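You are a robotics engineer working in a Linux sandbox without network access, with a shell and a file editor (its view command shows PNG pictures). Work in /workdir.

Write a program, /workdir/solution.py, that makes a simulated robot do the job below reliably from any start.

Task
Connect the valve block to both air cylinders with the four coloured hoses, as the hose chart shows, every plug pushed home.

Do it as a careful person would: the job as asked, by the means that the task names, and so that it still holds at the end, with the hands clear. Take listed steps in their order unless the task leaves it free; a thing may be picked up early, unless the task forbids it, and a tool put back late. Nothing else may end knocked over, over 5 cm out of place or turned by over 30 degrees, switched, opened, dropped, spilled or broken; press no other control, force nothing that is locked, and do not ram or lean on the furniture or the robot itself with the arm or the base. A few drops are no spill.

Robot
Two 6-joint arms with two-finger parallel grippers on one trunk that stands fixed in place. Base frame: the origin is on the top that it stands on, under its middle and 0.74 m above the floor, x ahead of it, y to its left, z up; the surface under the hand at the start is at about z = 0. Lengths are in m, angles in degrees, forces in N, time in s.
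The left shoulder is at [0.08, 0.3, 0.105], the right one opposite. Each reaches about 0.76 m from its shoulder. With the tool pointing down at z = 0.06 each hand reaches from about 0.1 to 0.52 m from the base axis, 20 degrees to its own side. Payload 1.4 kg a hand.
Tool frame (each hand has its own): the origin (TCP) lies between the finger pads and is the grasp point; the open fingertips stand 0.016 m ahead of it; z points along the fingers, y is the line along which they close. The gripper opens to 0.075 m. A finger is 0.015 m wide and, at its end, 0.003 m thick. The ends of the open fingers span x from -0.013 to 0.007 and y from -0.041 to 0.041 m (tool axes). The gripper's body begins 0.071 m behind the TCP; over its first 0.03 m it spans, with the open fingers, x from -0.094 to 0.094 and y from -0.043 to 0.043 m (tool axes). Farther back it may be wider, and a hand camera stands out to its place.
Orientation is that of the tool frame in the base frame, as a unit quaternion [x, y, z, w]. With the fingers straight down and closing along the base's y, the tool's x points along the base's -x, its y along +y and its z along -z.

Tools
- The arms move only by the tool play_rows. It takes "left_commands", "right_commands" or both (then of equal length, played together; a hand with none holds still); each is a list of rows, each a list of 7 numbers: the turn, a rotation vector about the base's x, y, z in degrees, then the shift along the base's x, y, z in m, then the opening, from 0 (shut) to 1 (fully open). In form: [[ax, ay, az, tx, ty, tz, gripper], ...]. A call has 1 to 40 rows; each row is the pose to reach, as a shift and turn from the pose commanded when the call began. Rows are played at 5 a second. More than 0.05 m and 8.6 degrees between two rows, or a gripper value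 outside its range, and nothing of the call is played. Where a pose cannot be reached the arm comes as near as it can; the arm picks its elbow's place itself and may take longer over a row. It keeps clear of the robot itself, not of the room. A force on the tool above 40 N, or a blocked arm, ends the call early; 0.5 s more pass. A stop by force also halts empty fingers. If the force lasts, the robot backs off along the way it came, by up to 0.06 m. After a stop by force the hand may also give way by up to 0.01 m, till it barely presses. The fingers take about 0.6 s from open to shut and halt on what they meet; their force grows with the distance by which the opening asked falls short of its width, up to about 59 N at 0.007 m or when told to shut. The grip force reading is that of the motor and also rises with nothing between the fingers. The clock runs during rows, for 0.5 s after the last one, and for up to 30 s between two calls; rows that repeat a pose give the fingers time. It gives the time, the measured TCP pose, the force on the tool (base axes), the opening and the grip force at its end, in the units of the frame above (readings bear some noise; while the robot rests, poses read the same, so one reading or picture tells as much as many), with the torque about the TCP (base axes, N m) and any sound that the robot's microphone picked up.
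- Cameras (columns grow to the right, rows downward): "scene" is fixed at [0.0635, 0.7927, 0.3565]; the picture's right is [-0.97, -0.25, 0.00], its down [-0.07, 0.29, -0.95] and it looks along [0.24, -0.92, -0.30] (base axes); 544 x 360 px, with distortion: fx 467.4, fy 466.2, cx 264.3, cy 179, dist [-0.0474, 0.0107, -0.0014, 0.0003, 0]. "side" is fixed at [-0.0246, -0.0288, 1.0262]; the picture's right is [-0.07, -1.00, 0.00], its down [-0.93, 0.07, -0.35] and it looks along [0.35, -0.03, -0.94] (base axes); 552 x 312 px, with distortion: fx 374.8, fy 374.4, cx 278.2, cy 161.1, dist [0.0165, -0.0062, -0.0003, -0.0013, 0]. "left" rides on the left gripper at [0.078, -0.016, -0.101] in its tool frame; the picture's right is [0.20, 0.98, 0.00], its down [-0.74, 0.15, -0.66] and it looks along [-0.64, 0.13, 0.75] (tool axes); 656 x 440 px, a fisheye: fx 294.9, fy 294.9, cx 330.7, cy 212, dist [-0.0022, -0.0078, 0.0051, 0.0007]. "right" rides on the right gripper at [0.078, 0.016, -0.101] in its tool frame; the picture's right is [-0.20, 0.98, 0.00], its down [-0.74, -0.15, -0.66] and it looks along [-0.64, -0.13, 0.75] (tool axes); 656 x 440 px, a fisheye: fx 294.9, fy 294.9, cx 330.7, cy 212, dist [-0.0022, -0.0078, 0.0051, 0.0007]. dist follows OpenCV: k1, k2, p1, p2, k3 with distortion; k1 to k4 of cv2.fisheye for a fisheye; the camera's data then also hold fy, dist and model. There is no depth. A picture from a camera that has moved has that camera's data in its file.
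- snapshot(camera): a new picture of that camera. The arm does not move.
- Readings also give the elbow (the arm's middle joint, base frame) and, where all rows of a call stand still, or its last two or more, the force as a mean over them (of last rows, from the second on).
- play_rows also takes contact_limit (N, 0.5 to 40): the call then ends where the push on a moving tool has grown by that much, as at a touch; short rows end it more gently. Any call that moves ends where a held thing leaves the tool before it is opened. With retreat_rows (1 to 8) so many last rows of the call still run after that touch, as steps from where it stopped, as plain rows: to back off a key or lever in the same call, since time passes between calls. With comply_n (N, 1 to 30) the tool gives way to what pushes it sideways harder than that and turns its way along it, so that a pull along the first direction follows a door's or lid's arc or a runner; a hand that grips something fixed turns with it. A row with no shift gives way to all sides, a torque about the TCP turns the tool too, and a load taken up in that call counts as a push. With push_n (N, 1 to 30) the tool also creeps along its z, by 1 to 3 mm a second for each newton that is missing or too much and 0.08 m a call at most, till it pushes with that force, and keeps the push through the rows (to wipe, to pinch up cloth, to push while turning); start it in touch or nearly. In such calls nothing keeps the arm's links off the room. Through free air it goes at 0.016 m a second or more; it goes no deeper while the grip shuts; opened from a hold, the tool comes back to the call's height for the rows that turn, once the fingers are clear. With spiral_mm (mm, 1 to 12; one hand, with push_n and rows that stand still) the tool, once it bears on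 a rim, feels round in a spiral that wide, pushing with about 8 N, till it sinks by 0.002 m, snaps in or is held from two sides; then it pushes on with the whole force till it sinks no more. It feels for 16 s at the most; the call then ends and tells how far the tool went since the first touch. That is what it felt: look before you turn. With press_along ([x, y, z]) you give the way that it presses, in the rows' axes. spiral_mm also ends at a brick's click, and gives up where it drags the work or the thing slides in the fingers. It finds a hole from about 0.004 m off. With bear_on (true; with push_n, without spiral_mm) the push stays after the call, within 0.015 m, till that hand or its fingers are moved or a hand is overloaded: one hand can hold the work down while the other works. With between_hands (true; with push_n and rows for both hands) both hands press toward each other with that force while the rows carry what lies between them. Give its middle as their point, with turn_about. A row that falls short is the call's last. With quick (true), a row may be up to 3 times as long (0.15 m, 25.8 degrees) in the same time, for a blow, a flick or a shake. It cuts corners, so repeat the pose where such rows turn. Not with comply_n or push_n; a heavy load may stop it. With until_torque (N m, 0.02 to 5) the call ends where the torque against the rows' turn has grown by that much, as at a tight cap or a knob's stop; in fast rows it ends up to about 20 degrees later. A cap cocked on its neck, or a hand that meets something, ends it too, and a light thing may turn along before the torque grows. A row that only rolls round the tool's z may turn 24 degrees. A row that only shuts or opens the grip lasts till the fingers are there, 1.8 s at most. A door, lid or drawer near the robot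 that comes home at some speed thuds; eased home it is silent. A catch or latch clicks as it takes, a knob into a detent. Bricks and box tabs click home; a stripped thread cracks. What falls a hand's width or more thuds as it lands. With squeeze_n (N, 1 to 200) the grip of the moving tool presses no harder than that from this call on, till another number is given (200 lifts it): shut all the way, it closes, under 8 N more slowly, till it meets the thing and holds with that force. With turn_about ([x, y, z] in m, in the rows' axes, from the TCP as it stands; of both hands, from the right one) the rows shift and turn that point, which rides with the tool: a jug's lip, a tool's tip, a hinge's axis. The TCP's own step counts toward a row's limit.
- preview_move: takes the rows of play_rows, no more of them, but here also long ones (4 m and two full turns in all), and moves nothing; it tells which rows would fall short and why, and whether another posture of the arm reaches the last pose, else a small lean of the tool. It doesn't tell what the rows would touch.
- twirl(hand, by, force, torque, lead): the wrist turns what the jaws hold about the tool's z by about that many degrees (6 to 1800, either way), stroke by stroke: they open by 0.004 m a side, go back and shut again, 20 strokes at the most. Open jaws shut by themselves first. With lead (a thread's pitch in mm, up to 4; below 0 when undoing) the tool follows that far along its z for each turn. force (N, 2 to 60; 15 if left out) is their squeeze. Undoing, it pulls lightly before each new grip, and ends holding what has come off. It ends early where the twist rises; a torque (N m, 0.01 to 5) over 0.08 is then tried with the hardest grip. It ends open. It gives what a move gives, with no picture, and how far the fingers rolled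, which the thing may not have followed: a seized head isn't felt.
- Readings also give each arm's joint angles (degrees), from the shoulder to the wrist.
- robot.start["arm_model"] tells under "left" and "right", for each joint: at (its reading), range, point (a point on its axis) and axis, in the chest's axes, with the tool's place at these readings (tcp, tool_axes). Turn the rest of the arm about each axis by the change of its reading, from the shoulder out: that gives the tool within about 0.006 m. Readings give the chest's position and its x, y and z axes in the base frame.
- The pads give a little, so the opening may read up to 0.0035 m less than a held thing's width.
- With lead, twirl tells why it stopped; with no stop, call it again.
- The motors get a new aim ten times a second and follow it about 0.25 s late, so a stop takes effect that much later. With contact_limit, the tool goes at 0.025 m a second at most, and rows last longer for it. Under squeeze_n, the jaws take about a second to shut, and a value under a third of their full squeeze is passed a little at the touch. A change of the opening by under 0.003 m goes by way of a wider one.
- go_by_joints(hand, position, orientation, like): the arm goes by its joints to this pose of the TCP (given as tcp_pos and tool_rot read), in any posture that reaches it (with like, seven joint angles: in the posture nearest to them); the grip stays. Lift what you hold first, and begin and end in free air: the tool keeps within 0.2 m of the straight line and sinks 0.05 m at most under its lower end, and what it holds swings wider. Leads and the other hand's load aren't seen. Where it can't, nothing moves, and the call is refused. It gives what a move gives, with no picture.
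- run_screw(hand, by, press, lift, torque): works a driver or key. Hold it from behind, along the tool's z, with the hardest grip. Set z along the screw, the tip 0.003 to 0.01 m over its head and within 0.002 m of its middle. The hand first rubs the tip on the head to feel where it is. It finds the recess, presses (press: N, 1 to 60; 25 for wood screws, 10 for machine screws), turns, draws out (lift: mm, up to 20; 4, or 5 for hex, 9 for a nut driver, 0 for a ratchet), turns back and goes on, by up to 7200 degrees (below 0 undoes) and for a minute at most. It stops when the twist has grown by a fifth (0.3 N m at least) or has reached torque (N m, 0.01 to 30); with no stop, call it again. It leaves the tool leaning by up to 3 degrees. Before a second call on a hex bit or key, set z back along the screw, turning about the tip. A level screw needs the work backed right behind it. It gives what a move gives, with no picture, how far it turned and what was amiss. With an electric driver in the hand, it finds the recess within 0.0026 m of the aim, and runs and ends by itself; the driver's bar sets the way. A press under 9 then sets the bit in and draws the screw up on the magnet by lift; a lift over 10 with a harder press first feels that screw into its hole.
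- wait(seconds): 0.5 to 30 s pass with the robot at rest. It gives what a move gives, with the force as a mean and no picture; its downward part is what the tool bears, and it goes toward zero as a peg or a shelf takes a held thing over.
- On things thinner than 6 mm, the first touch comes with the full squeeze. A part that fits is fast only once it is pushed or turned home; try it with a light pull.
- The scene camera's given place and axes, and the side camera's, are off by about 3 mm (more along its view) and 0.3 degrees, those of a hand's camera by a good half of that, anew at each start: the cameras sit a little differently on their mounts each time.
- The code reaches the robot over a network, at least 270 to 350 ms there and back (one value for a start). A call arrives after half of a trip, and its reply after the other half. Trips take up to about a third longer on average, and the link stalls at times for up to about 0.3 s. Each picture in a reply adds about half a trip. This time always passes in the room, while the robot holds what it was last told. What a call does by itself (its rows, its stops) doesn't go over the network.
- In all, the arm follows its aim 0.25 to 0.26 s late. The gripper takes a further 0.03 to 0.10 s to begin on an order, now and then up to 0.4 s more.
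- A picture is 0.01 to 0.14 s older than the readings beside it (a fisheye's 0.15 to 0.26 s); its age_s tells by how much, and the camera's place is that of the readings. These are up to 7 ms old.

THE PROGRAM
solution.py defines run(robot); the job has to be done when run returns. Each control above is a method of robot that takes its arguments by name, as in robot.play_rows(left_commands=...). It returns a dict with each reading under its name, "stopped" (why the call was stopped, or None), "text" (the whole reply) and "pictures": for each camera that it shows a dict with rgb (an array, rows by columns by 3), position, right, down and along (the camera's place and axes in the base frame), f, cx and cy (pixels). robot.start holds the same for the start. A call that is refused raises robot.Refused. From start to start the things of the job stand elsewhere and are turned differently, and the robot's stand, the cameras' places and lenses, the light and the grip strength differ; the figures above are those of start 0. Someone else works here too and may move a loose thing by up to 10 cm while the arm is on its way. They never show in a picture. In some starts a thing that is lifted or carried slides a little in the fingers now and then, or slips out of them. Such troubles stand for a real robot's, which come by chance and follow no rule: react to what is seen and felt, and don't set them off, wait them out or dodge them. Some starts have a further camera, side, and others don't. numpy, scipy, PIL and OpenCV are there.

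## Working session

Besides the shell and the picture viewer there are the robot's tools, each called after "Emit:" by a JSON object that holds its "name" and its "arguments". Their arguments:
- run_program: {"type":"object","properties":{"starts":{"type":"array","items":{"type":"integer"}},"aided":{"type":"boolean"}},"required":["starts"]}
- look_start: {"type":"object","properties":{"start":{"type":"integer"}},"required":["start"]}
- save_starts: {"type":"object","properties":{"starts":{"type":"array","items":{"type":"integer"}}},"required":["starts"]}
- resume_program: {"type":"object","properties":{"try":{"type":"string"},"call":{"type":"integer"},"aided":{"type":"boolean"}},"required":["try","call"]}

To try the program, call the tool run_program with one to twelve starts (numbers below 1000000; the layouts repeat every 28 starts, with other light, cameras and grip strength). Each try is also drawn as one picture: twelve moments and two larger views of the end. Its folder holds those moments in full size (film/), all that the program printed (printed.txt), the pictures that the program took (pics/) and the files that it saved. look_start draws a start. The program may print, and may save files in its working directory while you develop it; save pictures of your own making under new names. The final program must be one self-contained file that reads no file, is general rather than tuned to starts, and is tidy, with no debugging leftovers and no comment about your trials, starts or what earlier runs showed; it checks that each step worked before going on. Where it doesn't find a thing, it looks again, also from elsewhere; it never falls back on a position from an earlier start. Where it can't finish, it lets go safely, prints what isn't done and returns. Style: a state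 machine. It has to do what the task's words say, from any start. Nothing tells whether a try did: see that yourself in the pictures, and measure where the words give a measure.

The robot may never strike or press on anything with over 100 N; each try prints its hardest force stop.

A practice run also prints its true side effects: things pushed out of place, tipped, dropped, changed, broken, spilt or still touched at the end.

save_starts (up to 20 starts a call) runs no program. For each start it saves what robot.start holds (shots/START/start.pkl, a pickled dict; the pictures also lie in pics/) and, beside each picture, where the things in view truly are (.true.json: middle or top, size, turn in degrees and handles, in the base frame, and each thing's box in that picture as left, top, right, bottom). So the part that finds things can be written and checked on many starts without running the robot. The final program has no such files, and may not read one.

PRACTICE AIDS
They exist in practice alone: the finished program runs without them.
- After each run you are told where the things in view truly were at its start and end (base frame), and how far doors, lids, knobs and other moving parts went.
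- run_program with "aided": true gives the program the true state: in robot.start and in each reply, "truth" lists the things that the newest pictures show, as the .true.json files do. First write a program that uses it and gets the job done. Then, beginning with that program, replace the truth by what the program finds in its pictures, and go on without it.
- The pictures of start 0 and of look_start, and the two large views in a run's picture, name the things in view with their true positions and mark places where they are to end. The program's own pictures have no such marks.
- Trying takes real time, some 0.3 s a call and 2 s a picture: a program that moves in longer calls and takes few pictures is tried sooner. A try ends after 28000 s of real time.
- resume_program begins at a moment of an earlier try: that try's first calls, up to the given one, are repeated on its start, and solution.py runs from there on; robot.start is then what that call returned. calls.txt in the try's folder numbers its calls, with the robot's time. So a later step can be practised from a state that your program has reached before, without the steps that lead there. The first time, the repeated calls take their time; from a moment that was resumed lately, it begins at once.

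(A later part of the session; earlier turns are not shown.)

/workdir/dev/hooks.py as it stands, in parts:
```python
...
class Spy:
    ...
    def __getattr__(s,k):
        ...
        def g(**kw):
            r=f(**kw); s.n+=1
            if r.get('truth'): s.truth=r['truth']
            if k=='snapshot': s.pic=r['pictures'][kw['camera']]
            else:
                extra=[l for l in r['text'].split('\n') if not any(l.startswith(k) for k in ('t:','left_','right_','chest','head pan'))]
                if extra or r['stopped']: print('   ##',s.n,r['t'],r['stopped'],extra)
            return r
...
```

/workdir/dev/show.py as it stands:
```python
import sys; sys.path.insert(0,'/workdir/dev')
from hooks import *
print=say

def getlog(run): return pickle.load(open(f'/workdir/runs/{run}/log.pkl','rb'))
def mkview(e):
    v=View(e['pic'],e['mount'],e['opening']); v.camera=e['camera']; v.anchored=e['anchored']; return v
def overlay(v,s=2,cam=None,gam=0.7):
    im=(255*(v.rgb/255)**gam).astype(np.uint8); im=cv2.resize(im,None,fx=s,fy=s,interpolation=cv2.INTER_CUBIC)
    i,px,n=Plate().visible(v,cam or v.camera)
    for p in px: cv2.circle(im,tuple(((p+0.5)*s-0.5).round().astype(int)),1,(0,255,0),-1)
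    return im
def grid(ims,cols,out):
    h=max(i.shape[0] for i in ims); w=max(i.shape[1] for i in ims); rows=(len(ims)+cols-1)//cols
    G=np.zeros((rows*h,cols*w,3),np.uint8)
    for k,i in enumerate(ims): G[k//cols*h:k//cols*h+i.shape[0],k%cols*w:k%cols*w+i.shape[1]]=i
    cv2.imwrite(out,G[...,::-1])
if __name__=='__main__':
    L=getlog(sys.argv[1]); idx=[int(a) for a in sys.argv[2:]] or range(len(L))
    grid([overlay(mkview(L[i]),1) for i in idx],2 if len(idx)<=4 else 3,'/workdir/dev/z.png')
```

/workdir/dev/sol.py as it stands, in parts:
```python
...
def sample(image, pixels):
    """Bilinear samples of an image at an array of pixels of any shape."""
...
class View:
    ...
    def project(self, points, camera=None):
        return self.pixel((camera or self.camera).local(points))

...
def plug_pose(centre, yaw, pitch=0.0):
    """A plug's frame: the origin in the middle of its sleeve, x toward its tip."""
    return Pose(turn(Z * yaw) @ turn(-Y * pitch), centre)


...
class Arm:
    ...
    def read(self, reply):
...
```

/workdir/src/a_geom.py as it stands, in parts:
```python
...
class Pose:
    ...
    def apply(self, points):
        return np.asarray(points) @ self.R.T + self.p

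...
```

```bash
cd /workdir; grep -v "look\|plugs \[" runs/018_start0/dbg.txt | cut -c1-200 | head -120
```

```text
   ## 1 4.4 None ["right joints allow a turn about the tool's z of: [160.0, -100.0]"]
   ## 2 9.1 None ["left joints allow a turn about the tool's z of: [170.0, -80.0]"]
   ## 4 14.8 None ["left joints allow a turn about the tool's z of: [160.0, -90.0]"]
   ## 6 21.0 None ["left joints allow a turn about the tool's z of: [100.0, -160.0]"]
   ## 7 26.3 None ["right joints allow a turn about the tool's z of: [80.0, -170.0]"]
   ## 9 32.8 None ["right joints allow a turn about the tool's z of: [90.0, -160.0]"]
   ## 11 39.2 None ["right joints allow a turn about the tool's z of: [160.0, -100.0]"]
STEP black [([-52.5, -27.0], -7), ([-61.7, -105.9], -7)] ['4', 'C']
DO black right 4 [-52.5 -27.    7.5] call 11 t 39.2
   ## 12 44.2 None ["right joints allow a turn about the tool's z of: [80.0, -160.0]"]
   ## 14 47.5 None ["right joints allow a turn about the tool's z of: [80.0, -160.0]"]
   ## 16 50.7 None ["right joints allow a turn about the tool's z of: [80.0, -160.0]"]
   down [ 0.1   0.26 -0.04] [-0.1  0.6 -0.9]
   ## 17 52.6 None ["right joints allow a turn about the tool's z of: [80.0, -160.0]"]
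   grip 0.0135 [-0.  -0.  10.7] 19.84
   ## 19 56.1 None ["right joints allow a turn about the tool's z of: [80.0, -150.0]"]
   ## 21 59.2 None ["right joints allow a turn about the tool's z of: [90.0, -150.0]"]
   ## 23 62.1 None ["right joints allow a turn about the tool's z of: [90.0, -140.0]"]
   true [(array([-37.4, -48.7,  41. ]), np.float64(0.41), 91)] est [-32.7 -53.4  38.2]
   ## 25 64.9 None ["right joints allow a turn about the tool's z of: [100.0, -140.0]"]
   ## 26 66.8 None ["right joints allow a turn about the tool's z of: [100.0, -140.0]"]
   ## 27 68.7 None ["right joints allow a turn about the tool's z of: [100.0, -140.0]"]
   probe 0 0.5 [ 8.2 -0.1  0.2] [-7.7 -1.2 -2.5]
   ## 29 72.2 None ["right joints allow a turn about the tool's z of: [100.0, -140.0]", 'heard: snap']
   seat 14 True [18.4 -0.1 -0.2] [-17.1  -1.2  -2.1]
   ## 30 74.1 None ["right joints allow a turn about the tool's z of: [100.0, -140.0]"]
   relaxed [14.6  0.6 -1.6] [15.6  0.5 -1. ]
   ## 32 77.0 None ["right joints allow a turn about the tool's z of: [100.0, -140.0]"]
   pulled [-3.8  0.3 -1. ] [ 8.9 -0.3 -4.3]
   ## 33 78.8 None ["right joints allow a turn about the tool's z of: [100.0, -140.0]"]
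   ## 34 81.2 None ["right joints allow a turn about the tool's z of: [100.0, -140.0]"]
   ## 36 84.6 None ["right joints allow a turn about the tool's z of: [90.0, -150.0]"]
   ## 37 89.0 None ["right joints allow a turn about the tool's z of: [90.0, -160.0]"]
STEP black [([-56.7, -106.0], 1)] ['C']
DO black right C [ -56.7 -106.     7.5] call 38 t 89.0
   ## 39 93.4 None ["right joints allow a turn about the tool's z of: [100.0, -140.0]"]
   ## 41 96.4 None ["right joints allow a turn about the tool's z of: [100.0, -140.0]"]
   ## 43 99.7 None ["right joints allow a turn about the tool's z of: [100.0, -140.0]"]
   down [-0.14  0.08 -0.1 ] [-0.8 -1.3 -1. ]
   ## 44 101.6 None ["right joints allow a turn about the tool's z of: [100.0, -140.0]"]
   grip 0.0135 [-1.   0.  10.9] 19.92
   ## 46 105.1 None ["right joints allow a turn about the tool's z of: [100.0, -140.0]"]
   ## 48 108.5 None ["right joints allow a turn about the tool's z of: [110.0, -130.0]"]
   ## 50 111.5 None ["right joints allow a turn about the tool's z of: [110.0, -130.0]"]
   true [(array([ -37.5, -141.3,   39.3]), np.float64(0.7), 91)] est [ -33.9 -145.2   35.1]
   ## 52 114.3 None ["right joints allow a turn about the tool's z of: [110.0, -130.0]"]
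   ## 53 116.0 None ["right joints allow a turn about the tool's z of: [110.0, -130.0]"]
   ## 54 118.0 None ["right joints allow a turn about the tool's z of: [110.0, -130.0]"]
   probe 0 0.5 [ 7.5  0.2 -0.6] [-7.6 -0.6 -2.5]
   ## 56 121.4 None ["right joints allow a turn about the tool's z of: [110.0, -130.0]", 'heard: snap']
   seat 14 True [18.2  0.2  0. ] [-14.9   0.7  -2.3]
   ## 57 123.6 None ["right joints allow a turn about the tool's z of: [110.0, -130.0]"]
   relaxed [14.8  0.2 -1.4] [15.5  0.4 -1. ]
   ## 59 126.6 None ["right joints allow a turn about the tool's z of: [110.0, -130.0]"]
   pulled [-3.6  0.7 -1.1] [10.9  0.  -0.5]
   ## 60 128.5 None ["right joints allow a turn about the tool's z of: [110.0, -130.0]"]
   ## 61 130.4 None ["right joints allow a turn about the tool's z of: [110.0, -130.0]"]
   ## 63 134.0 None ["right joints allow a turn about the tool's z of: [110.0, -130.0]"]
   ## 64 138.5 None ["right joints allow a turn about the tool's z of: [90.0, -160.0]"]
STEP blue [([-67.4, 92.8], -15), ([-88.4, 15.5], -15)] ['2', 'A']
DO blue left A [-67.4  92.8   7.5] call 65 t 21.0
   ## 66 145.2 None ["right joints allow a turn about the tool's z of: [160.0, -100.0]"]
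   ## 67 150.8 None ["left joints allow a turn about the tool's z of: [150.0, -80.0]"]
   ## 69 154.0 None ["left joints allow a turn about the tool's z of: [150.0, -80.0]"]
   ## 71 157.2 None ["left joints allow a turn about the tool's z of: [150.0, -80.0]"]
   down [0.11 0.24 0.14] [-0.4  0.2 -1. ]
   ## 72 159.1 None ["left joints allow a turn about the tool's z of: [150.0, -80.0]"]
   grip 0.0135 [-1.   0.  10.4] 19.76
   ## 74 162.8 None ["left joints allow a turn about the tool's z of: [150.0, -80.0]"]
   ## 76 167.7 None ["left joints allow a turn about the tool's z of: [150.0, -90.0]"]
   ## 78 170.8 None ["left joints allow a turn about the tool's z of: [150.0, -90.0]"]
   true [(array([-42.3, 230.3,  39.7]), np.float64(0.61), 90)] est [-34.6 226.7  35.8]
   ## 80 173.7 None ["left joints allow a turn about the tool's z of: [150.0, -90.0]"]
   ## 81 175.2 None ["left joints allow a turn about the tool's z of: [150.0, -90.0]"]
   ## 82 176.9 None ["left joints allow a turn about the tool's z of: [150.0, -90.0]"]
   ## 83 178.8 None ["left joints allow a turn about the tool's z of: [150.0, -90.0]"]
   probe 0 0.5 [ 8.3  0.6 -0.1] [-8.7  2.9 -2.4]
   ## 85 182.0 None ["left joints allow a turn about the tool's z of: [150.0, -90.0]", 'heard: snap']
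   seat 14 True [19.1  0.6  0.5] [-15.2   1.2  -1.6]
   ## 86 183.9 None ["left joints allow a turn about the tool's z of: [150.0, -90.0]"]
   relaxed [15.6  0.2 -0.8] [16.4  0.2 -0.5]
   ## 88 186.8 None ["left joints allow a turn about the tool's z of: [150.0, -90.0]"]
   pulled [-4.2 -0.2 -1.1] [ 9.2 -1.1 -4.3]
   ## 89 188.8 None ["left joints allow a turn about the tool's z of: [150.0, -90.0]"]
   ## 90 190.6 None ["left joints allow a turn about the tool's z of: [150.0, -90.0]"]
   ## 92 194.1 None ["left joints allow a turn about the tool's z of: [150.0, -90.0]"]
   ## 93 198.4 None ["left joints allow a turn about the tool's z of: [160.0, -90.0]"]
STEP blue [([-86.8, 19.1], -50)] ['2']
DO blue right 2 [-86.8  19.1   7.5] call 94 t 145.2
   ## 95 204.8 None ["left joints allow a turn about the tool's z of: [100.0, -160.0]"]
   ## 96 209.7 None ["right joints allow a turn about the tool's z of: [20.0, -210.0]"]
   ## 98 212.9 None ["right joints allow a turn about the tool's z of: [20.0, -220.0]"]
   ## 100 216.1 None ["right joints allow a turn about the tool's z of: [20.0, -210.0]"]
   down [-0.18  0.1  -0.08] [-0.1 -0.1 -0.2]
   ## 101 218.0 None ["right joints allow a turn about the tool's z of: [20.0, -210.0]"]
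   grip 0.0135 [ 0.8  0.  11.1] 20.07
   ## 103 221.5 None ["right joints allow a turn about the tool's z of: [20.0, -210.0]"]
   ## 105 227.0 None ["right joints allow a turn about the tool's z of: [80.0, -150.0]"]
   ## 107 229.8 None ["right joints allow a turn about the tool's z of: [80.0, -150.0]"]
   true [(array([-37.5,  21.2,  39.4]), np.float64(0.65), 90)] est [-32.8  18.2  36.4]
   ## 109 232.8 None ["right joints allow a turn about the tool's z of: [90.0, -150.0]"]
   ## 110 234.3 None ["right joints allow a turn about the tool's z of: [90.0, -150.0]"]
   ## 111 235.8 None ["right joints allow a turn about the tool's z of: [90.0, -150.0]"]
   ## 112 237.3 None ["right joints allow a turn about the tool's z of: [90.0, -150.0]"]
   ## 113 239.2 None ["right joints allow a turn about the tool's z of: [90.0, -150.0]"]
   ## 114 241.1 None ["right joints allow a turn about the tool's z of: [90.0, -150.0]"]
   probe 0 0.5 [3.6 0.9 0.7] [-9.7 -1.  -1.5]
   ## 116 243.2 None ["right joints allow a turn about the tool's z of: [80.0, -150.0]"]
   ## 117 245.1 None ["right joints allow a turn about the tool's z of: [80.0, -150.0]"]
   ## 118 247.1 None ["right joints allow a turn about the tool's z of: [90.0, -150.0]"]
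   ## 119 248.6 None ["right joints allow a turn about the tool's z of: [90.0, -150.0]"]
   ## 120 250.3 None ["right joints allow a turn about the tool's z of: [90.0, -150.0]"]
   ## 121 252.2 None ["right joints allow a turn about the tool's z of: [90.0, -150.0]"]
   probe 0 0.5 [ 6.2 -1.3 -0.5] [-6.3 -2.1 -2.5]
   ## 122 254.7 None ["right joints allow a turn about the tool's z of: [90.0, -150.0]", 'heard: snap']
   seat 14 True [19.  -0.7  0.5] [-17.2  -1.5  -1.9]
   ## 123 256.8 None ["right joints allow a turn about the tool's z of: [90.0, -150.0]"]
   relaxed [15.6 -0.6 -0.1] [15.6 -0.4 -0.4]
   ## 125 259.7 None ["right joints allow a turn about the tool's z of: [90.0, -150.0]"]
   pulled [-5.1  0.9 -1.3] [ 8.2  0.3 -3.7]
```

View /workdir/runs/018_start0/film.png

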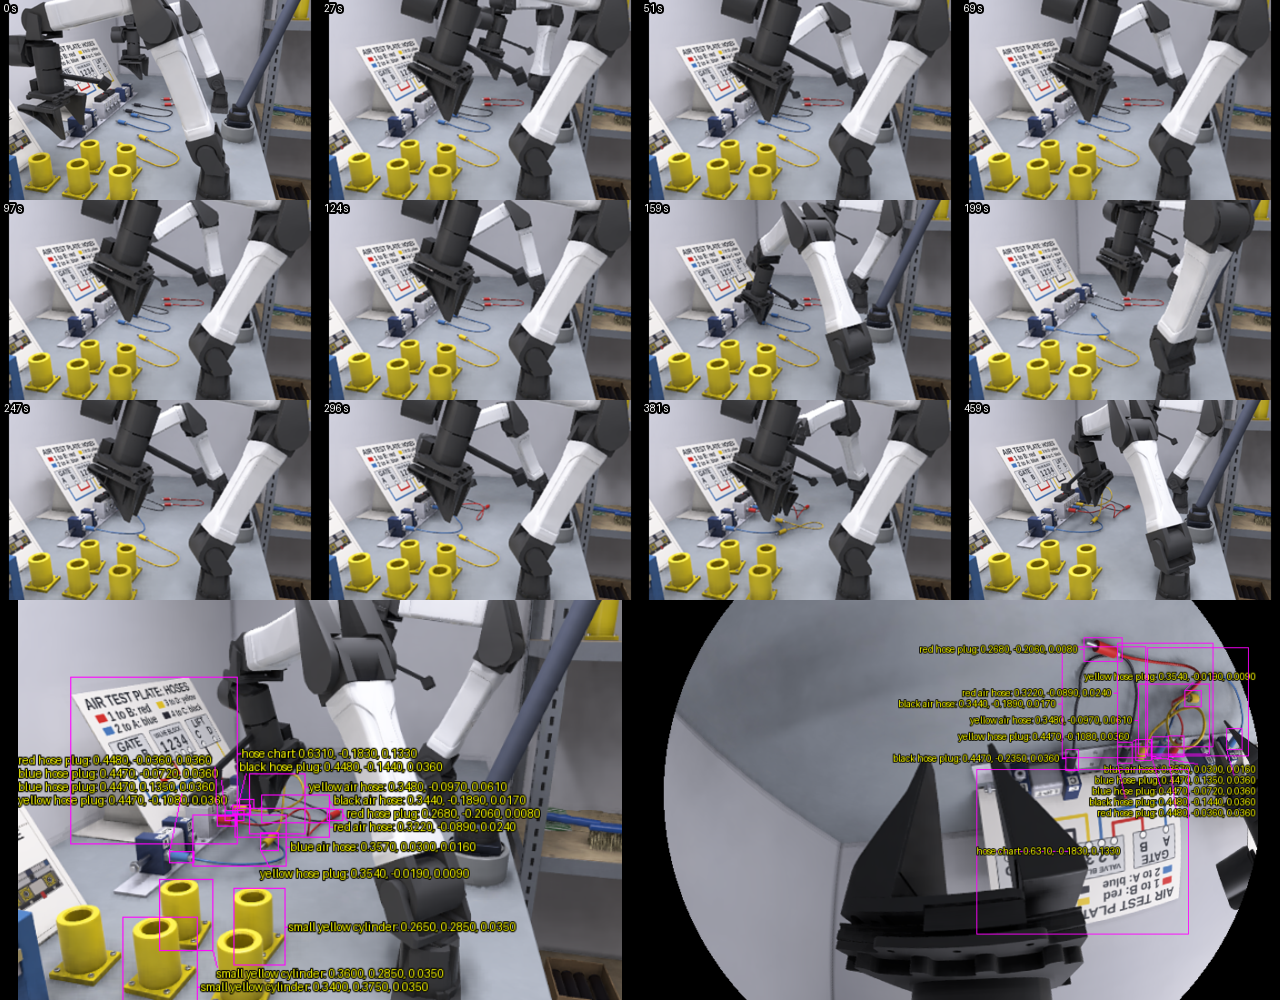

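```bash
cd /workdir && python3 - <<'E'
s=open('dev/hooks.py').read()
s=s.replace("""if not any(l.startswith(k) for k in ('t:','left_','right_','chest','head pan'))]""","""if 'joints allow' not in l and not any(l.startswith(k) for k in ('t:','left_','right_','chest','head pan'))]""")
open('dev/hooks.py','w').write(s)
E
f(){ sed -E "s/\"(left|right) joints allow[^\"]*\"(, )?//" $1 | grep -v "look\|plugs \[\|None \[\]" | sed -E 's/np.float64|array//g; s/ +/ /g' | cut -c1-150; }
f runs/018_start0/dbg.txt | sed -n '/STEP red/,$p' | grep -v "relaxed\|pulled\|down\|seat" ; echo; f runs/018_start1/dbg.txt | grep -v "relaxed\|pulled\|down" | head -90
```

```text
STEP red [([-180.7, -145.4], 17), ([-157.9, -222.1], 17)] ['1', 'B']
DO red right 1 [-157.9 -222.1 7.5] call 131 t 272.2
 grip 0.0136 [-0.7 0. 12.3] 19.94
 true [(([-41.9, 58. , 39.2]), (1.65), 90)] est [-35.4 55. 35. ]
 probe 0 0.5 [ 9.5 -0.6 -0.8] [-6.9 -2.3 -2.3]
 ## 150 310.4 None ['heard: snap']
STEP red [([-183.7, -109.8], -102)] ['B']
NO OPTION
STEP yellow [([-136.4, 259.0], -30), ([-176.6, 189.5], -30)] ['3', 'D']
DO yellow left None [-136.4 259. 7.5] call 159 t 204.8
 grip 0.0135 [-0.3 0. 10.7] 19.86
STEP yellow [([-125.7, 72.8], -9), ([-160.6, 149.3], 60)] ['3', 'D']
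DO yellow right 3 [-160.6 149.3 7.5] call 176 t 334.8
 grip 0.0133 [ 2.3 0. 14.5] 20.21
 true [(([-37.4, -14.8, 39.2]), (0.65), 91)] est [-33.1 -17.6 34.6]
 probe 0 0.5 [ 5.2 -1.2 1.1] [-7.1 0.2 0.4]
 ## 197 414.7 None ['heard: snap']
STEP yellow [([-100.5, 78.7], -118)] ['D']
DO yellow left None [-100.5 78.7 7.5] call 206 t 374.7
NOT FOUND
STEP yellow [([-100.5, 78.8], -118)] ['D']
DO yellow left None [-100.5 78.8 7.5] call 211 t 452.6

STEP black [([-36.4, 51.9], -10), ([-49.8, -27.2], -10)] ['4', 'C']
DO black left 4 [-36.4 51.9 7.5] call 11 t 21.2
 grip 0.0135 [-0.7 0. 9.8] 20.2
 true [(([-18.6, -52.8, 36.5]), (0.31), 91)] est [-35. -55.2 38. ]
 probe 0 0.5 [8.7 2. 0.8] [-9. 6.4 -4. ]
 ## 30 74.6 None ['heard: snap']
 seat 14 True [20.3 3.6 0.5] [-15.1 1.7 -1.2]
STEP black [([-49.0, -35.5], 7)] ['C']
DO black right C [-49. -35.5 7.5] call 39 t 39.6
 grip 0.0012 [15.5 -0. 18.2] 23.56
STEP black [([-42.1, -44.5], 4)] ['C']
DO black right C [-42.1 -44.5 7.5] call 51 t 120.2
 grip 0.0135 [-0.4 0. 10.7] 20.01
 true [] est [ -31.7 -136. 40.7]
 probe 0 0.5 [3.6 5.4 1.9] [-8.3 4.4 0.9]
 probe 0 0.5 [2.9 2.7 0.9] [-10.5 3.9 -0.9]
 probe 0 3 [3. 1.9 3.6] [-10.4 3.8 -0.7]
 probe 0 -2 [ 3. 1.9 -2.4] [-9.6 4.6 1.4]
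 probe 2.5 0.5 [2.9 2.7 0.3] [-7.5 3.9 -0.1]
 probe -2.5 0.5 [ 3.1 -0.2 1.2] [-10.7 5.2 -0.7]
 probe 2 3 [4. 1.7 3.8] [-8.4 5.9 1.5]
 probe -2 3 [3.2 0.2 4.9] [-10.6 5.2 -0.5]
 probe 2 -2 [ 3.7 1.5 -1.4] [-9.9 3.8 0.2]
 probe -2 -2 [ 3.2 0. -2.1] [-10.1 5.3 -0.8]
 probe 0 5 [3.4 0.3 3.6] [-10.2 3.9 -1.2]
 probe 0 -4 [ 3.2 0.8 -4.4] [-8.6 4. 0.4]
STEP black [([-55.7, -190.9], -12)] ['C']
DO black right C [ -55.7 -190.9 7.5] call 162 t 310.1
 grip 0.0133 [-0.3 -0. 11. ] 20.13
 true [(([ -20.2, -141.3, 37.2]), (-7.73), 80)] est [ -35.3 -143.8 36.2]
 probe 0 0.5 [ 9.4 -1.3 2.3] [-6.8 -1.1 -1.1]
 seat 14 False [14.7 -2. 2.4] [-16.2 -0.4 -1.2]
 seat 18 False [16.2 -2.4 3. ] [-20.4 -0.1 -2.1]
STEP black [] ['C']
NO OPTION
STEP blue [([-67.5, -156.6], -52), ([-68.1, -121.5], 2)] ['2', 'A']
DO blue left 2 [ -67.5 -156.6 7.5] call 199 t 382.8
 grip 0.0013 [11.8 0. 21. ] 22.43
 ## 208 411.4 None ["left hand out of reach, approached as far as the arm can: row 1 (row 1: the arm can't take that pose from this posture; short by 
STEP blue [([-73.4, -164.6], -51), ([-66.8, -122.6], 4)] ['2', 'A']
DO blue left 2 [ -73.4 -164.6 7.5] call 211 t 419.8
 grip 0.0133 [ 0.4 -0. 15.2] 21.2
 true [(([-12.2, 21.4, 45.7]), (1.24), 90)] est [-26.9 19.5 44.1]
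 probe 0 0.5 [ 19.4 -15.6 27.7] [-6.2 0.9 13.2]
 seat 14 False [ 32.4 -13.3 33.8] [-12.9 3.4 0.2]
 seat 18 False [ 32.2 -11.8 33.4] [-9.3 -3.5 4.2]
STEP blue [([-1.2, 0.2], -14), ([-57.4, -129.9], -38)] ['2', 'A']
DO blue left A [-1.2 0.2 7.5] call 243 t 493.2
 grip 0.0 [48.7 -0. 45.8] 29.42
STEP blue [([-1.3, 0.5], -14), ([-57.5, -129.5], -38)] ['2', 'A']
DO blue left A [-1.3 0.5 7.5] call 254 t 518.8
 grip 0.0135 [-14.3 -0. 14.2] 17.81
 true [(([-23.9, 227.5, 33. ]), (0.22), 87)] est [-38.5 225.8 34. ]
 probe 0 0.5 [ 4.6 -1. 0.9] [-7.6 0.3 -0.3]
 seat 14 False [ 6.9 -0.7 -1.7] [-18.2 0.9 2.2]
 ## 276 562.4 stopped in row 8 (left hand): the arm was blocked; the commanded pose is now the measured one ['stops so far: 1', 'stopped in row 8 (lef
 seat 18 False [-8.2 -1.2 -5.9] [-0.3 -1. 0.5]
 ## 277 564.5 None ['stops so far: 1']
 ## 279 567.2 None ['stops so far: 1']
 ## 280 569.1 None ['stops so far: 1']
 ## 281 570.9 None ['stops so far: 1']
 ## 283 574.3 None ['stops so far: 1']
 ## 284 578.2 None ['stops so far: 1']
STEP blue [([-10.0, 207.6], 14), ([-84.5, -9.9], -62)] ['2', 'A']
DO blue left A [-10. 207.6 7.5] call 285 t 578.2
 ## 286 582.8 None ['stops so far: 1']
 ## 288 585.8 None ['stops so far: 1']
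 ## 290 589.0 None ['stops so far: 1']
 ## 291 590.9 None ['stops so far: 1']
 grip 0.0135 [ 2.4 0. 10.6] 20.03
 ## 293 594.5 None ['stops so far: 1']
 ## 295 597.6 None ['stops so far: 1']
 ## 297 600.6 None ['stops so far: 1']
 true [(([-17.4, 225.2, 35. ]), (0.17), 89)] est [-33.6 224.2 35.1]
 ## 299 603.4 None ['stops so far: 1']
 ## 300 604.9 None ['stops so far: 1']
 ## 301 606.3 None ['stops so far: 1']
 ## 302 607.8 None ['stops so far: 1']
 ## 303 609.6 None ['stops so far: 1']
 ## 304 611.5 None ['stops so far: 1']
 probe 0 0.5 [ 7.4 1.3 -0.2] [-5.7 1.1 -1.3]
 ## 306 614.6 None ['heard: snap', 'stops so far: 1']
 seat 14 True [19. 2. 0.6] [-19. -0.3 1.8]
 ## 307 616.7 None ['stops so far: 1']
 ## 309 619.5 None ['stops so far: 1']
 ## 310 621.3 None ['stops so far: 1']
 ## 311 623.2 None ['stops so far: 1']
 ## 313 626.7 None ['stops so far: 1']
 ## 314 630.5 None ['stops so far: 1']
STEP red [([-136.9, -154.2], 21), ([-107.7, -228.1], 20)] ['1', 'B']
```

```bash
cd /workdir && cat > dev/top.py <<'E'
from show import *
def top(v,step=0.00125,z=0.005,xr=(0.04,-0.33),yr=(0.37,-0.37)):
    G=np.stack(np.meshgrid(np.arange(xr[0],xr[1],-step),np.arange(yr[0],yr[1],-step),z,indexing='ij'),-1)[:,:,0].astype(np.float32)
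    px=v.project(G); im=sample(v.rgb,px)*(sample((v.hidden==0).astype(np.float32),px)[...,None]*0.7+0.3)
    return np.ascontiguousarray((255*(im/255)**0.8).astype(np.uint8))
if __name__=='__main__':
    L=getlog(sys.argv[1]); a=sys.argv[2:]
    idx=[int(x) for x in a] if a and a[0].isdigit() else [i for i,e in enumerate(L) if e['tag']==(a[0] if a else 'survey')]
    ims=[]
    for i in idx[:12]:
        im=top(mkview(L[i]),0.0016); cv2.putText(im,'%d %s c%d'%(i,L[i]['side'][0],L[i]['call']),(3,14),0,0.5,(255,255,0),1); ims.append(im)
    grid(ims,3,'/workdir/dev/z.png'); print(idx)
E
cd dev; python3 top.py 018_start0
```

```text
[1, 2, 3, 13, 23, 33, 43, 53, 60, 70, 72]
```

View /workdir/dev/z.png

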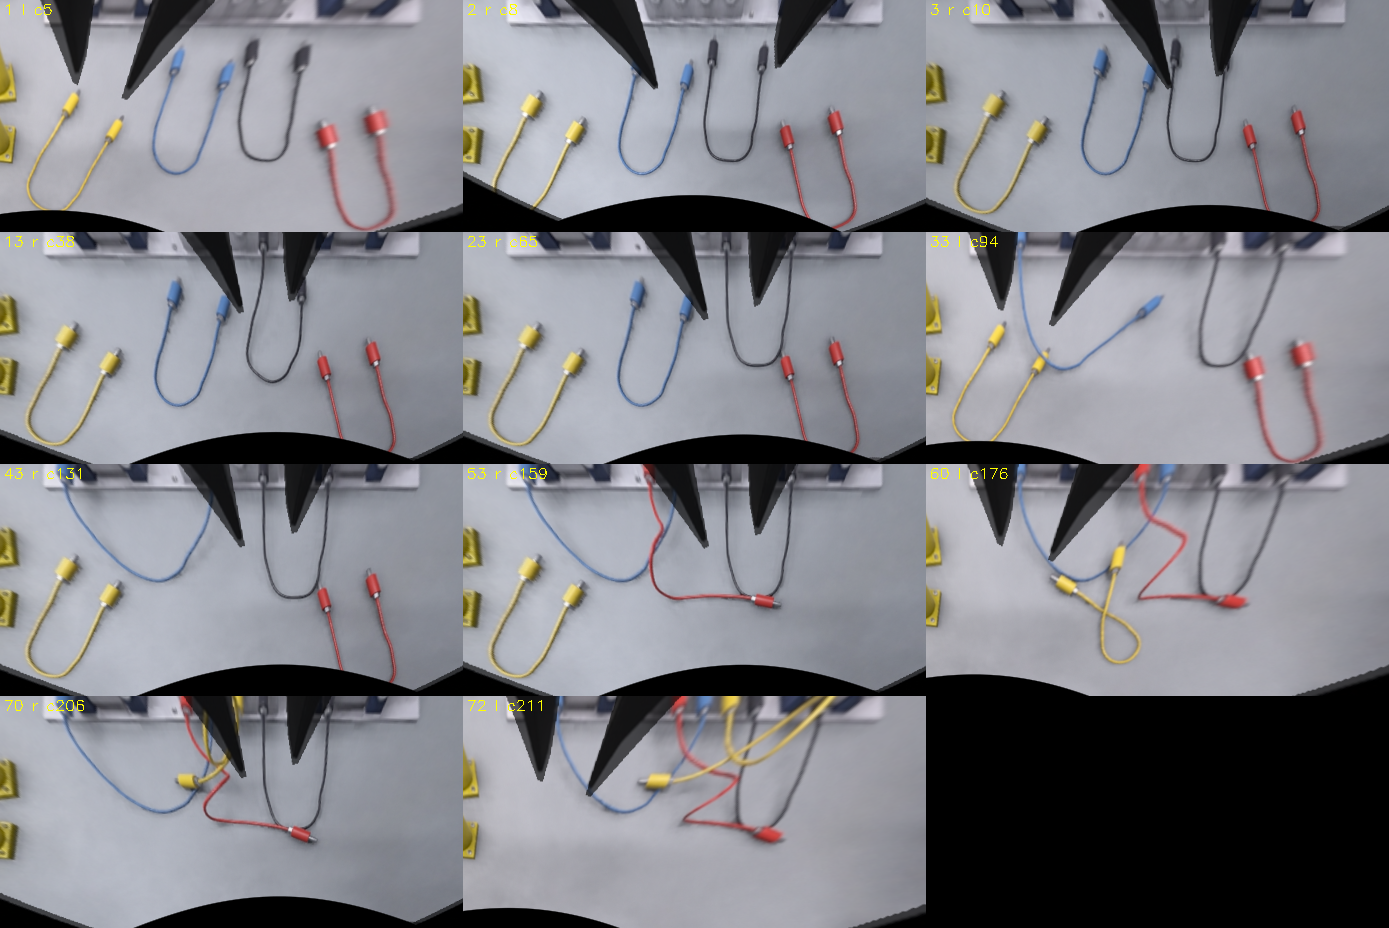

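```bash
cd /workdir/dev && cat > inh.py <<'E'
from show import *
def zoom(e,r=55,s=2.4,gam=0.6):
    v=mkview(e); c=v.project(np.array([0.002,0,0.008]),v.mount).round().astype(int)
    im=(255*(v.rgb/255)**gam).astype(np.uint8)[c[1]-r:c[1]+r,c[0]-r+10:c[0]+r-10]
    return cv2.resize(im,None,fx=s,fy=s,interpolation=cv2.INTER_CUBIC)
if __name__=='__main__':
    ims=[]
    for run in sys.argv[2:]:
        for i,e in enumerate(getlog(run)):
            if e['tag'] in sys.argv[1].split(','):
                im=zoom(e); cv2.putText(im,'%s %d %s'%(run[9:],i,e['tag']),(3,14),0,0.5,(255,255,0),1); ims.append(im)
    print(len(ims)); grid(ims[:24],6,'z.png')
E
python3 inh.py pre 018_start1 018_start2 018_start0;  f(){ sed -E "s/\"(left|right) joints allow[^\"]*\"(, )?//" $1 | grep -v "look\|plugs \[\|None \[\]\|None \['stops" | sed -E 's/np.float64|array//g; s/ +/ /g' | cut -c1-120; }; f ../runs/018_start2/dbg.txt | grep -v "relaxed\|pulled\|down" | head -60
```

```text
19
STEP black [([-117.4, -13.9], -5), ([-125.6, -93.4], -5)] ['4', 'C']
DO black left 4 [-117.4 -13.9 7.5] call 11 t 21.9
 grip 0.0137 [ 1. 0. 13.2] 19.92
 true [] est [-33.2 -53.8 37. ]
 probe 0 0.5 [ 5.3 -1.9 0.6] [-2.6 -2.9 0.5]
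 seat 14 False [ 7. -3.1 0.8] [-18.2 2.7 -0.9]
 ## 33 82.4 stopped in row 8 (left hand): the arm was blocked; the commanded pose is now the measured one ['stops so far
 seat 18 False [-8.8 5. -3.1] [-2.5 3.6 -0.6]
STEP black [([-106.5, -122.3], -28)] ['4', 'C']
DO black left 4 [-106.5 -122.3 7.5] call 47 t 109.7
 grip 0.0135 [ 1.7 0. 12.2] 20.67
 true [] est [-31.2 -53. 44.8]
 probe 0 0.5 [ 2.4 -7.7 5.6] [-5.3 -4.2 8.5]
 probe 0 0.5 [ 8.5 -1.7 -0.3] [-7.3 1.8 -0.3]
 seat 14 False [18.1 -2.6 0.2] [-18. 4.7 1. ]
 seat 18 False [20.9 -1. 0.4] [-21.2 6.6 0.2]
STEP black [([-44.3, -26.8], -29)] ['4', 'C']
DO black left 4 [-44.3 -26.8 7.5] call 92 t 207.9
 grip 0.0 [ 1.3 0. 30.1] 19.96
STEP black [([-43.4, -26.6], -30)] ['4', 'C']
DO black left 4 [-43.4 -26.6 7.5] call 109 t 253.2
 grip 0.0001 [-1.5 0. 29.3] 19.68
STEP black [([-39.7, -22.8], -26)] ['4', 'C']
DO black left 4 [-39.7 -22.8 7.5] call 126 t 298.1
 grip 0.0002 [ 2.9 0. 26.6] 20.54
STEP blue [([-109.9, 142.6], 12), ([-93.7, 65.0], 12)] ['2', 'A']
DO blue left A [-109.9 142.6 7.5] call 138 t 333.9
NOT FOUND
STEP blue [([-109.8, 142.6], 12), ([-93.7, 65.0], 12)] ['2', 'A']
DO blue left A [-109.8 142.6 7.5] call 142 t 342.8
NOT FOUND
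STEP blue [([-109.9, 142.7], 12), ([-93.7, 65.1], 12)] ['2', 'A']
DO blue left A [-109.9 142.7 7.5] call 146 t 351.7
 grip 0.0133 [ 2.4 -0. 12.6] 20.35
 true [] est [-33.5 221. 36.1]
 probe 0 0.5 [ 9.6 -0. -0.2] [-5.4 0.6 -1.6]
 seat 14 False [18.3 -0.3 0.2] [-22.5 1.5 -0.7]
 seat 18 False [19.3 -0.2 0.6] [-26.5 0.8 2.1]
STEP blue [([-88.5, 67.7], -36)] ['2', 'A']
DO blue left A [-88.5 67.7 7.5] call 180 t 415.8
NOT FOUND
STEP blue [([-88.5, 67.7], -36)] ['2', 'A']
DO blue left A [-88.5 67.7 7.5] call 190 t 446.1
NOT FOUND
STEP red [([-179.5, -167.1], 40), ([-127.9, -227.9], 40)] ['1', 'B']
DO red right 1 [-127.9 -227.9 7.5] call 195 t 457.8
 grip 0.0136 [ 0.5 0. 13.1] 20.12
 true [] est [-32.6 54.1 40.8]
 probe 0 0.5 [ 5.9 -1.2 1. ] [-3.6 2.5 1.5]
 seat 14 False [ 8.8 -1.9 0.8] [-19.4 -4.7 -1.6]
 seat 18 False [10.2 -2.2 1.1] [-18.2 2.4 -0.3]
STEP red [([-80.3, -44.9], 153), ([-33.1, 58.7], 164)] ['1', 'B']
DO red right 1 [-80.3 -44.9 7.5] call 227 t 534.0
```

View /workdir/dev/z.png

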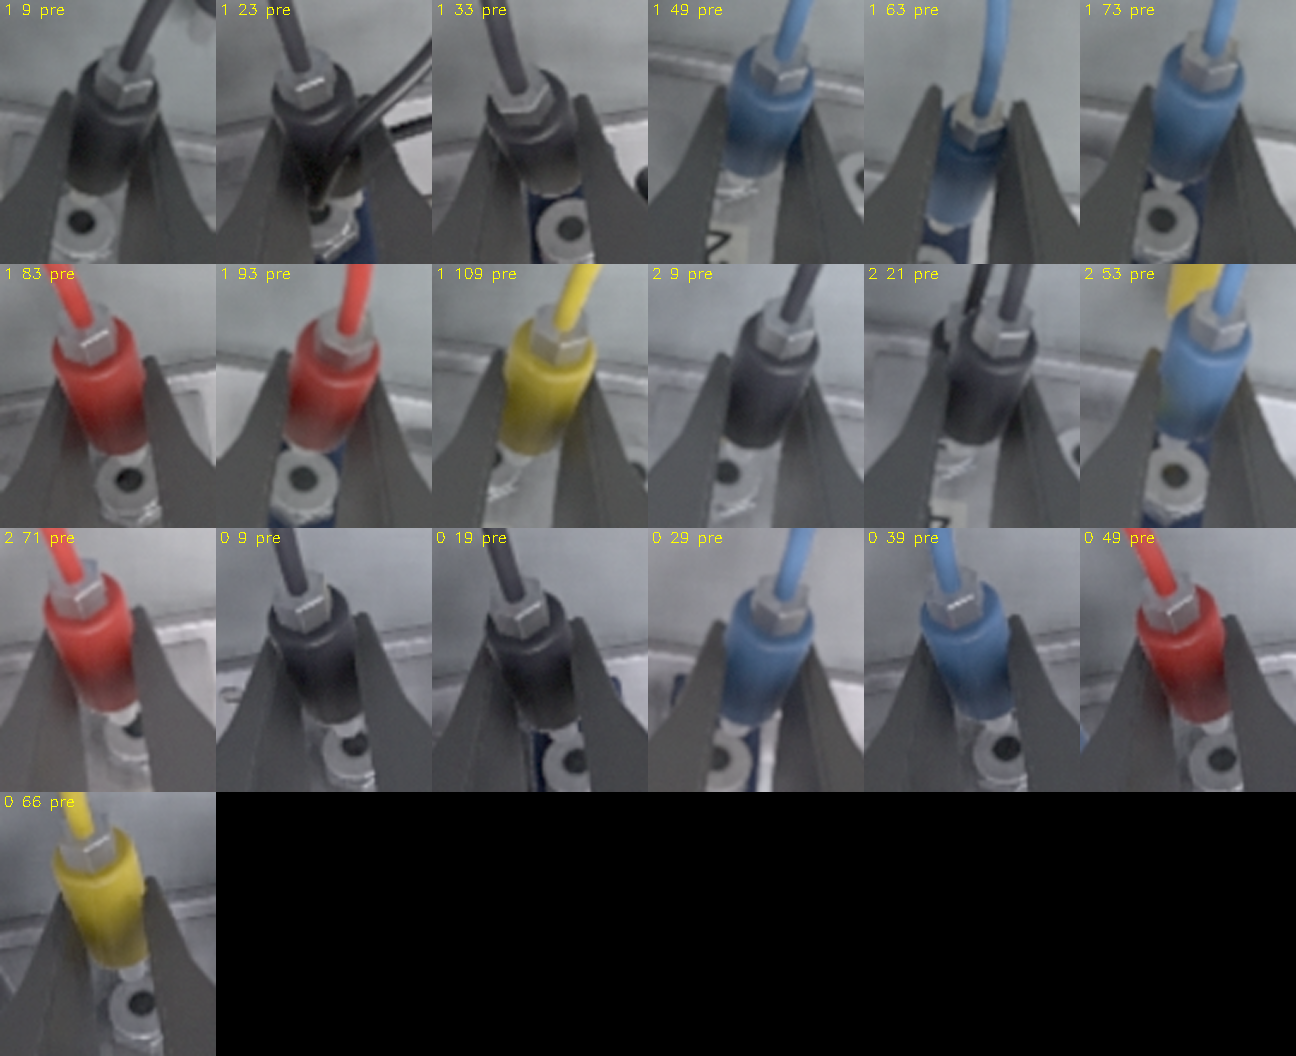

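```bash
cd /workdir/dev && f(){ sed -E "s/\"(left|right) joints allow[^\"]*\"(, )?//" $1 | grep -v "plugs \[\|None \[\]\|None \['stops" | sed -E 's/np.float64|array//g; s/ +/ /g' | cut -c1-120; }; f ../runs/018_start2/dbg.txt | head -60; f ../runs/018_start2/dbg.txt | grep -A3 "seat 18" | grep "pulled\|relaxed"; grep -c heard ../runs/018_start*/dbg.txt
```

```text
 look 0 left 221 0.85 innov [0.01 0.17 0.02] [ 0.5 -0.1 1. ]
 look 1 left 202 0.9 innov [-0.07 -0.29 -0. ] [-0.3 -0.2 -0.5]
 look 2 right 189 0.88 innov [-0.01 0.15 -0.01] [0.5 0.1 0.9]
 look 3 right 248 0.95 innov [ 0.06 -0.16 0.19] [-1.3 1. -0.2]
STEP black [([-117.4, -13.9], -5), ([-125.6, -93.4], -5)] ['4', 'C']
DO black left 4 [-117.4 -13.9 7.5] call 11 t 21.9
 look 4 left 263 0.9 innov [-0.2 -0.08 -0.05] [-2.6 -1.4 0.6]
 look 5 left 207 0.86 innov [-0.08 -0. -0.11] [-1.1 -0. -0.3]
 down [ 0.03 -0.35 -0.11] [ 0.1 -0.4 1.7]
 look 6 left 184 0.86 innov [-0.09 -0.03 0.02] [-0. -0.1 -0.2]
 grip 0.0137 [ 1. 0. 13.2] 19.92
 look 7 left 251 0.91 innov [ 0.1 0.05 -0.07] [-0.1 0. -0.4]
 look 8 left 287 0.93 innov [-0.11 -0.01 -0.08] [-0.6 -0.6 0.6]
 look 9 left 258 0.88 innov [ 0.09 -0.1 -0. ] [ 0.3 0. -0.2]
 true [] est [-33.2 -53.8 37. ]
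 probe 0 0.5 [ 5.3 -1.9 0.6] [-2.6 -2.9 0.5]
 look 10 left 262 0.86 innov [ 0.17 0.3 -0.21] [-1.5 0.6 0.3]
 seat 14 False [ 7. -3.1 0.8] [-18.2 2.7 -0.9]
 ## 33 82.4 stopped in row 8 (left hand): the arm was blocked; the commanded pose is now the measured one ['stops so far
 seat 18 False [-8.8 5. -3.1] [-2.5 3.6 -0.6]
 look 11 left 269 0.86 innov [ 0.09 -0.01 0.11] [ 0.2 0.7 -0.5]
 relaxed [12.7 -2. -1.6] [12.9 -1.2 -1.9]
 pulled [-8.9 -0.3 -0.7] [ 2. 2.2 -1.8]
 look 12 left 266 0.84 innov [-0.02 0.02 -0.04] [0. 0.2 0.1]
 look 13 left 238 0.9 innov [-0.07 -0.14 0.19] [ 0.3 -0.3 0.1]
 look 14 left 203 0.88 innov [ 0.03 -0.02 -0.02] [ 0.1 -0.1 -0.1]
 look 15 right 242 0.92 innov [-0. 0.05 0.1 ] [-0.1 0. -0.1]
STEP black [([-106.5, -122.3], -28)] ['4', 'C']
DO black left 4 [-106.5 -122.3 7.5] call 47 t 109.7
 look 16 left 205 0.84 innov [0.04 0.16 0.07] [ 0.4 0.4 -0.5]
 look 17 left 108 0.81 innov [ 0.13 0.06 -0.05] [0. 0.4 0.3]
 down [-0.26 -0.71 -0.27] [1.6 0.6 1.2]
 look 18 left 78 0.87 innov [ 0.01 0.08 -0.04] [0.2 0.1 0.2]
 grip 0.0135 [ 1.7 0. 12.2] 20.67
 look 19 left 119 0.73 innov [0.04 0.13 0.03] [-0.5 0.1 -0.1]
 look 20 left 276 0.91 innov [-0.1 -0.12 -0.08] [-0.3 -0.8 0.1]
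 look 21 left 268 0.88 innov [ 0.02 -0.19 0.17] [ 1.1 -0.1 -0.2]
 true [] est [-31.2 -53. 44.8]
 probe 0 0.5 [ 2.4 -7.7 5.6] [-5.3 -4.2 8.5]
 look 22 left 277 0.88 innov [-0.02 0.2 -0.18] [-1. 0.2 0.7]
 probe 0 0.5 [ 8.5 -1.7 -0.3] [-7.3 1.8 -0.3]
 seat 14 False [18.1 -2.6 0.2] [-18. 4.7 1. ]
 seat 18 False [20.9 -1. 0.4] [-21.2 6.6 0.2]
 look 23 left 274 0.86 innov [ 0.02 -0.12 0.1 ] [ 0.7 0.1 -0.3]
 relaxed [13.9 -1.5 -0.4] [14.6 -1. -0.3]
 pulled [-4.7 1.4 -0.6] [ 6.4 1.1 -0.8]
 look 24 left 264 0.83 innov [-0.02 -0.03 -0.01] [ 0.2 -0.1 -0.3]
 look 25 left 202 0.87 innov [ 0.08 -0.07 -0.01] [0.1 0.2 0.1]
 look 26 left 190 0.85 innov [-0.01 -0.03 -0.07] [ 0.1 -0.1 -0.1]
 look 27 right 244 0.95 innov [ 0. -0.01 0.03] [-0.2 -0.1 -0.1]
STEP black [([-44.3, -26.8], -29)] ['4', 'C']
DO black left 4 [-44.3 -26.8 7.5] call 92 t 207.9
 look 28 left 250 0.93 innov [0.05 0.02 0.05] [-0.1 0.2 0. ]
 look 29 left 173 0.9 innov [-0. 0.01 0.07] [0.3 0.6 0.2]
 down [-0.17 -0.67 -0.66] [ 1.2 2.9 23.2]
 look 30 left 175 0.95 innov [-0.12 0.19 -0.39] [-1.1 -0.7 0.5]
 grip 0.0 [ 1.3 0. 30.1] 19.96
 look 31 left 239 0.9 innov [ 0.03 -0.06 0.38] [ 0.6 -0.2 -0.1]
 look 32 left 200 0.87 innov [ 0.03 -0.11 -0.11] [0.2 0.1 0. ]
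 look 33 right 243 0.94 innov [-0.05 -0.07 -0.02] [-0.1 0.1 -0.1]
 relaxed [12.7 -2. -1.6] [12.9 -1.2 -1.9]
 pulled [-8.9 -0.3 -0.7] [ 2. 2.2 -1.8]
 relaxed [13.9 -1.5 -0.4] [14.6 -1. -0.3]
 pulled [-4.7 1.4 -0.6] [ 6.4 1.1 -0.8]
 relaxed [14.1 -0.7 -1.3] [14.8 -0.9 -0.6]
 pulled [-4.2 -0.6 -1.1] [10.5 -2.2 -4.2]
 relaxed [ 6.3 1.8 -1. ] [ 6.6 1.6 -0.9]
 pulled [-36.9 -6.4 -5.4] [0.5 0.6 0.4]
../runs/018_start0/dbg.txt:6
../runs/018_start1/dbg.txt:3
../runs/018_start2/dbg.txt:0
```

```bash
cd /workdir/dev && python3 - <<'E'
from inh import *
L=getlog('018_start2'); ims=[]
for i in list(range(5,13))+list(range(19,25))+list(range(53,57)):
    im=zoom(L[i]); cv2.putText(im,'%d %s'%(i,L[i]['tag']),(3,14),0,0.5,(255,255,0),1); ims.append(im)
grid(ims,6,'z.png')
E
```

```text
(no output)
```

View /workdir/dev/z.png

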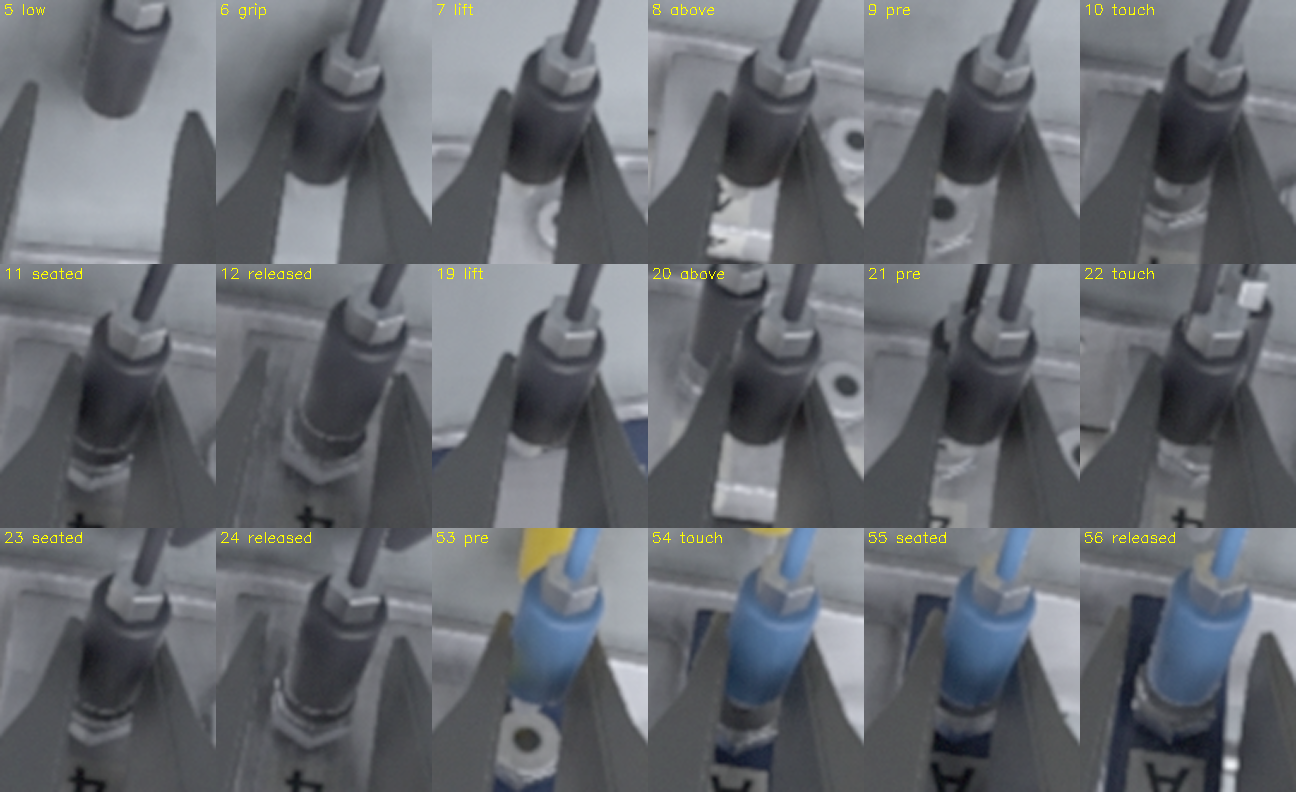

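```bash
cd /workdir/dev && cat > ov.py <<'E'
from show import *
def ring(x,r,n=60): a=np.linspace(0,2*np.pi,n); return np.c_[np.full(n,x),r*np.cos(a),r*np.sin(a)]/1000
def draw(v,pose,cam,s=5,r=45,rings=((-15,7.5),(15,7.5),(-15,5.4),(-21,5.4),(-21,2.5),(27,3)),gam=0.6):
    c=v.project(pose.p,cam).round().astype(int); o=c-[r-10,r]
    im=(255*(v.rgb/255)**gam).astype(np.uint8)[o[1]:c[1]+r,o[0]:c[0]+r-10]; im=cv2.resize(im,None,fx=s,fy=s,interpolation=cv2.INTER_CUBIC)
    for x,rr in rings:
        for p in (v.project(pose.apply(ring(x,rr,int(rr*5)+8)),cam)-o+0.5)*s-0.5: cv2.circle(im,tuple(p.round().astype(int)),1,(0,255,0),-1)
    return im
if __name__=='__main__':
    ims=[]
    for run,idx in (('018_start0',(12,31,52,68)),('018_start1',(76,96,12)),('018_start2',(56,))):
        L=getlog(run)
        for i in idx:
            v=mkview(L[i]); y=min(PORT_Y.values(),key=lambda y:abs(y-L[i]['tool'].p[1])); print(L[i]['tag'])
            ims.append(draw(v,plug_pose([-0.015,y,PORT_Z],0),v.camera))
    grid(ims,4,'z.png')
E
python3 ov.py
```

```text
released
seated
released
seated
released
released
released
released
```

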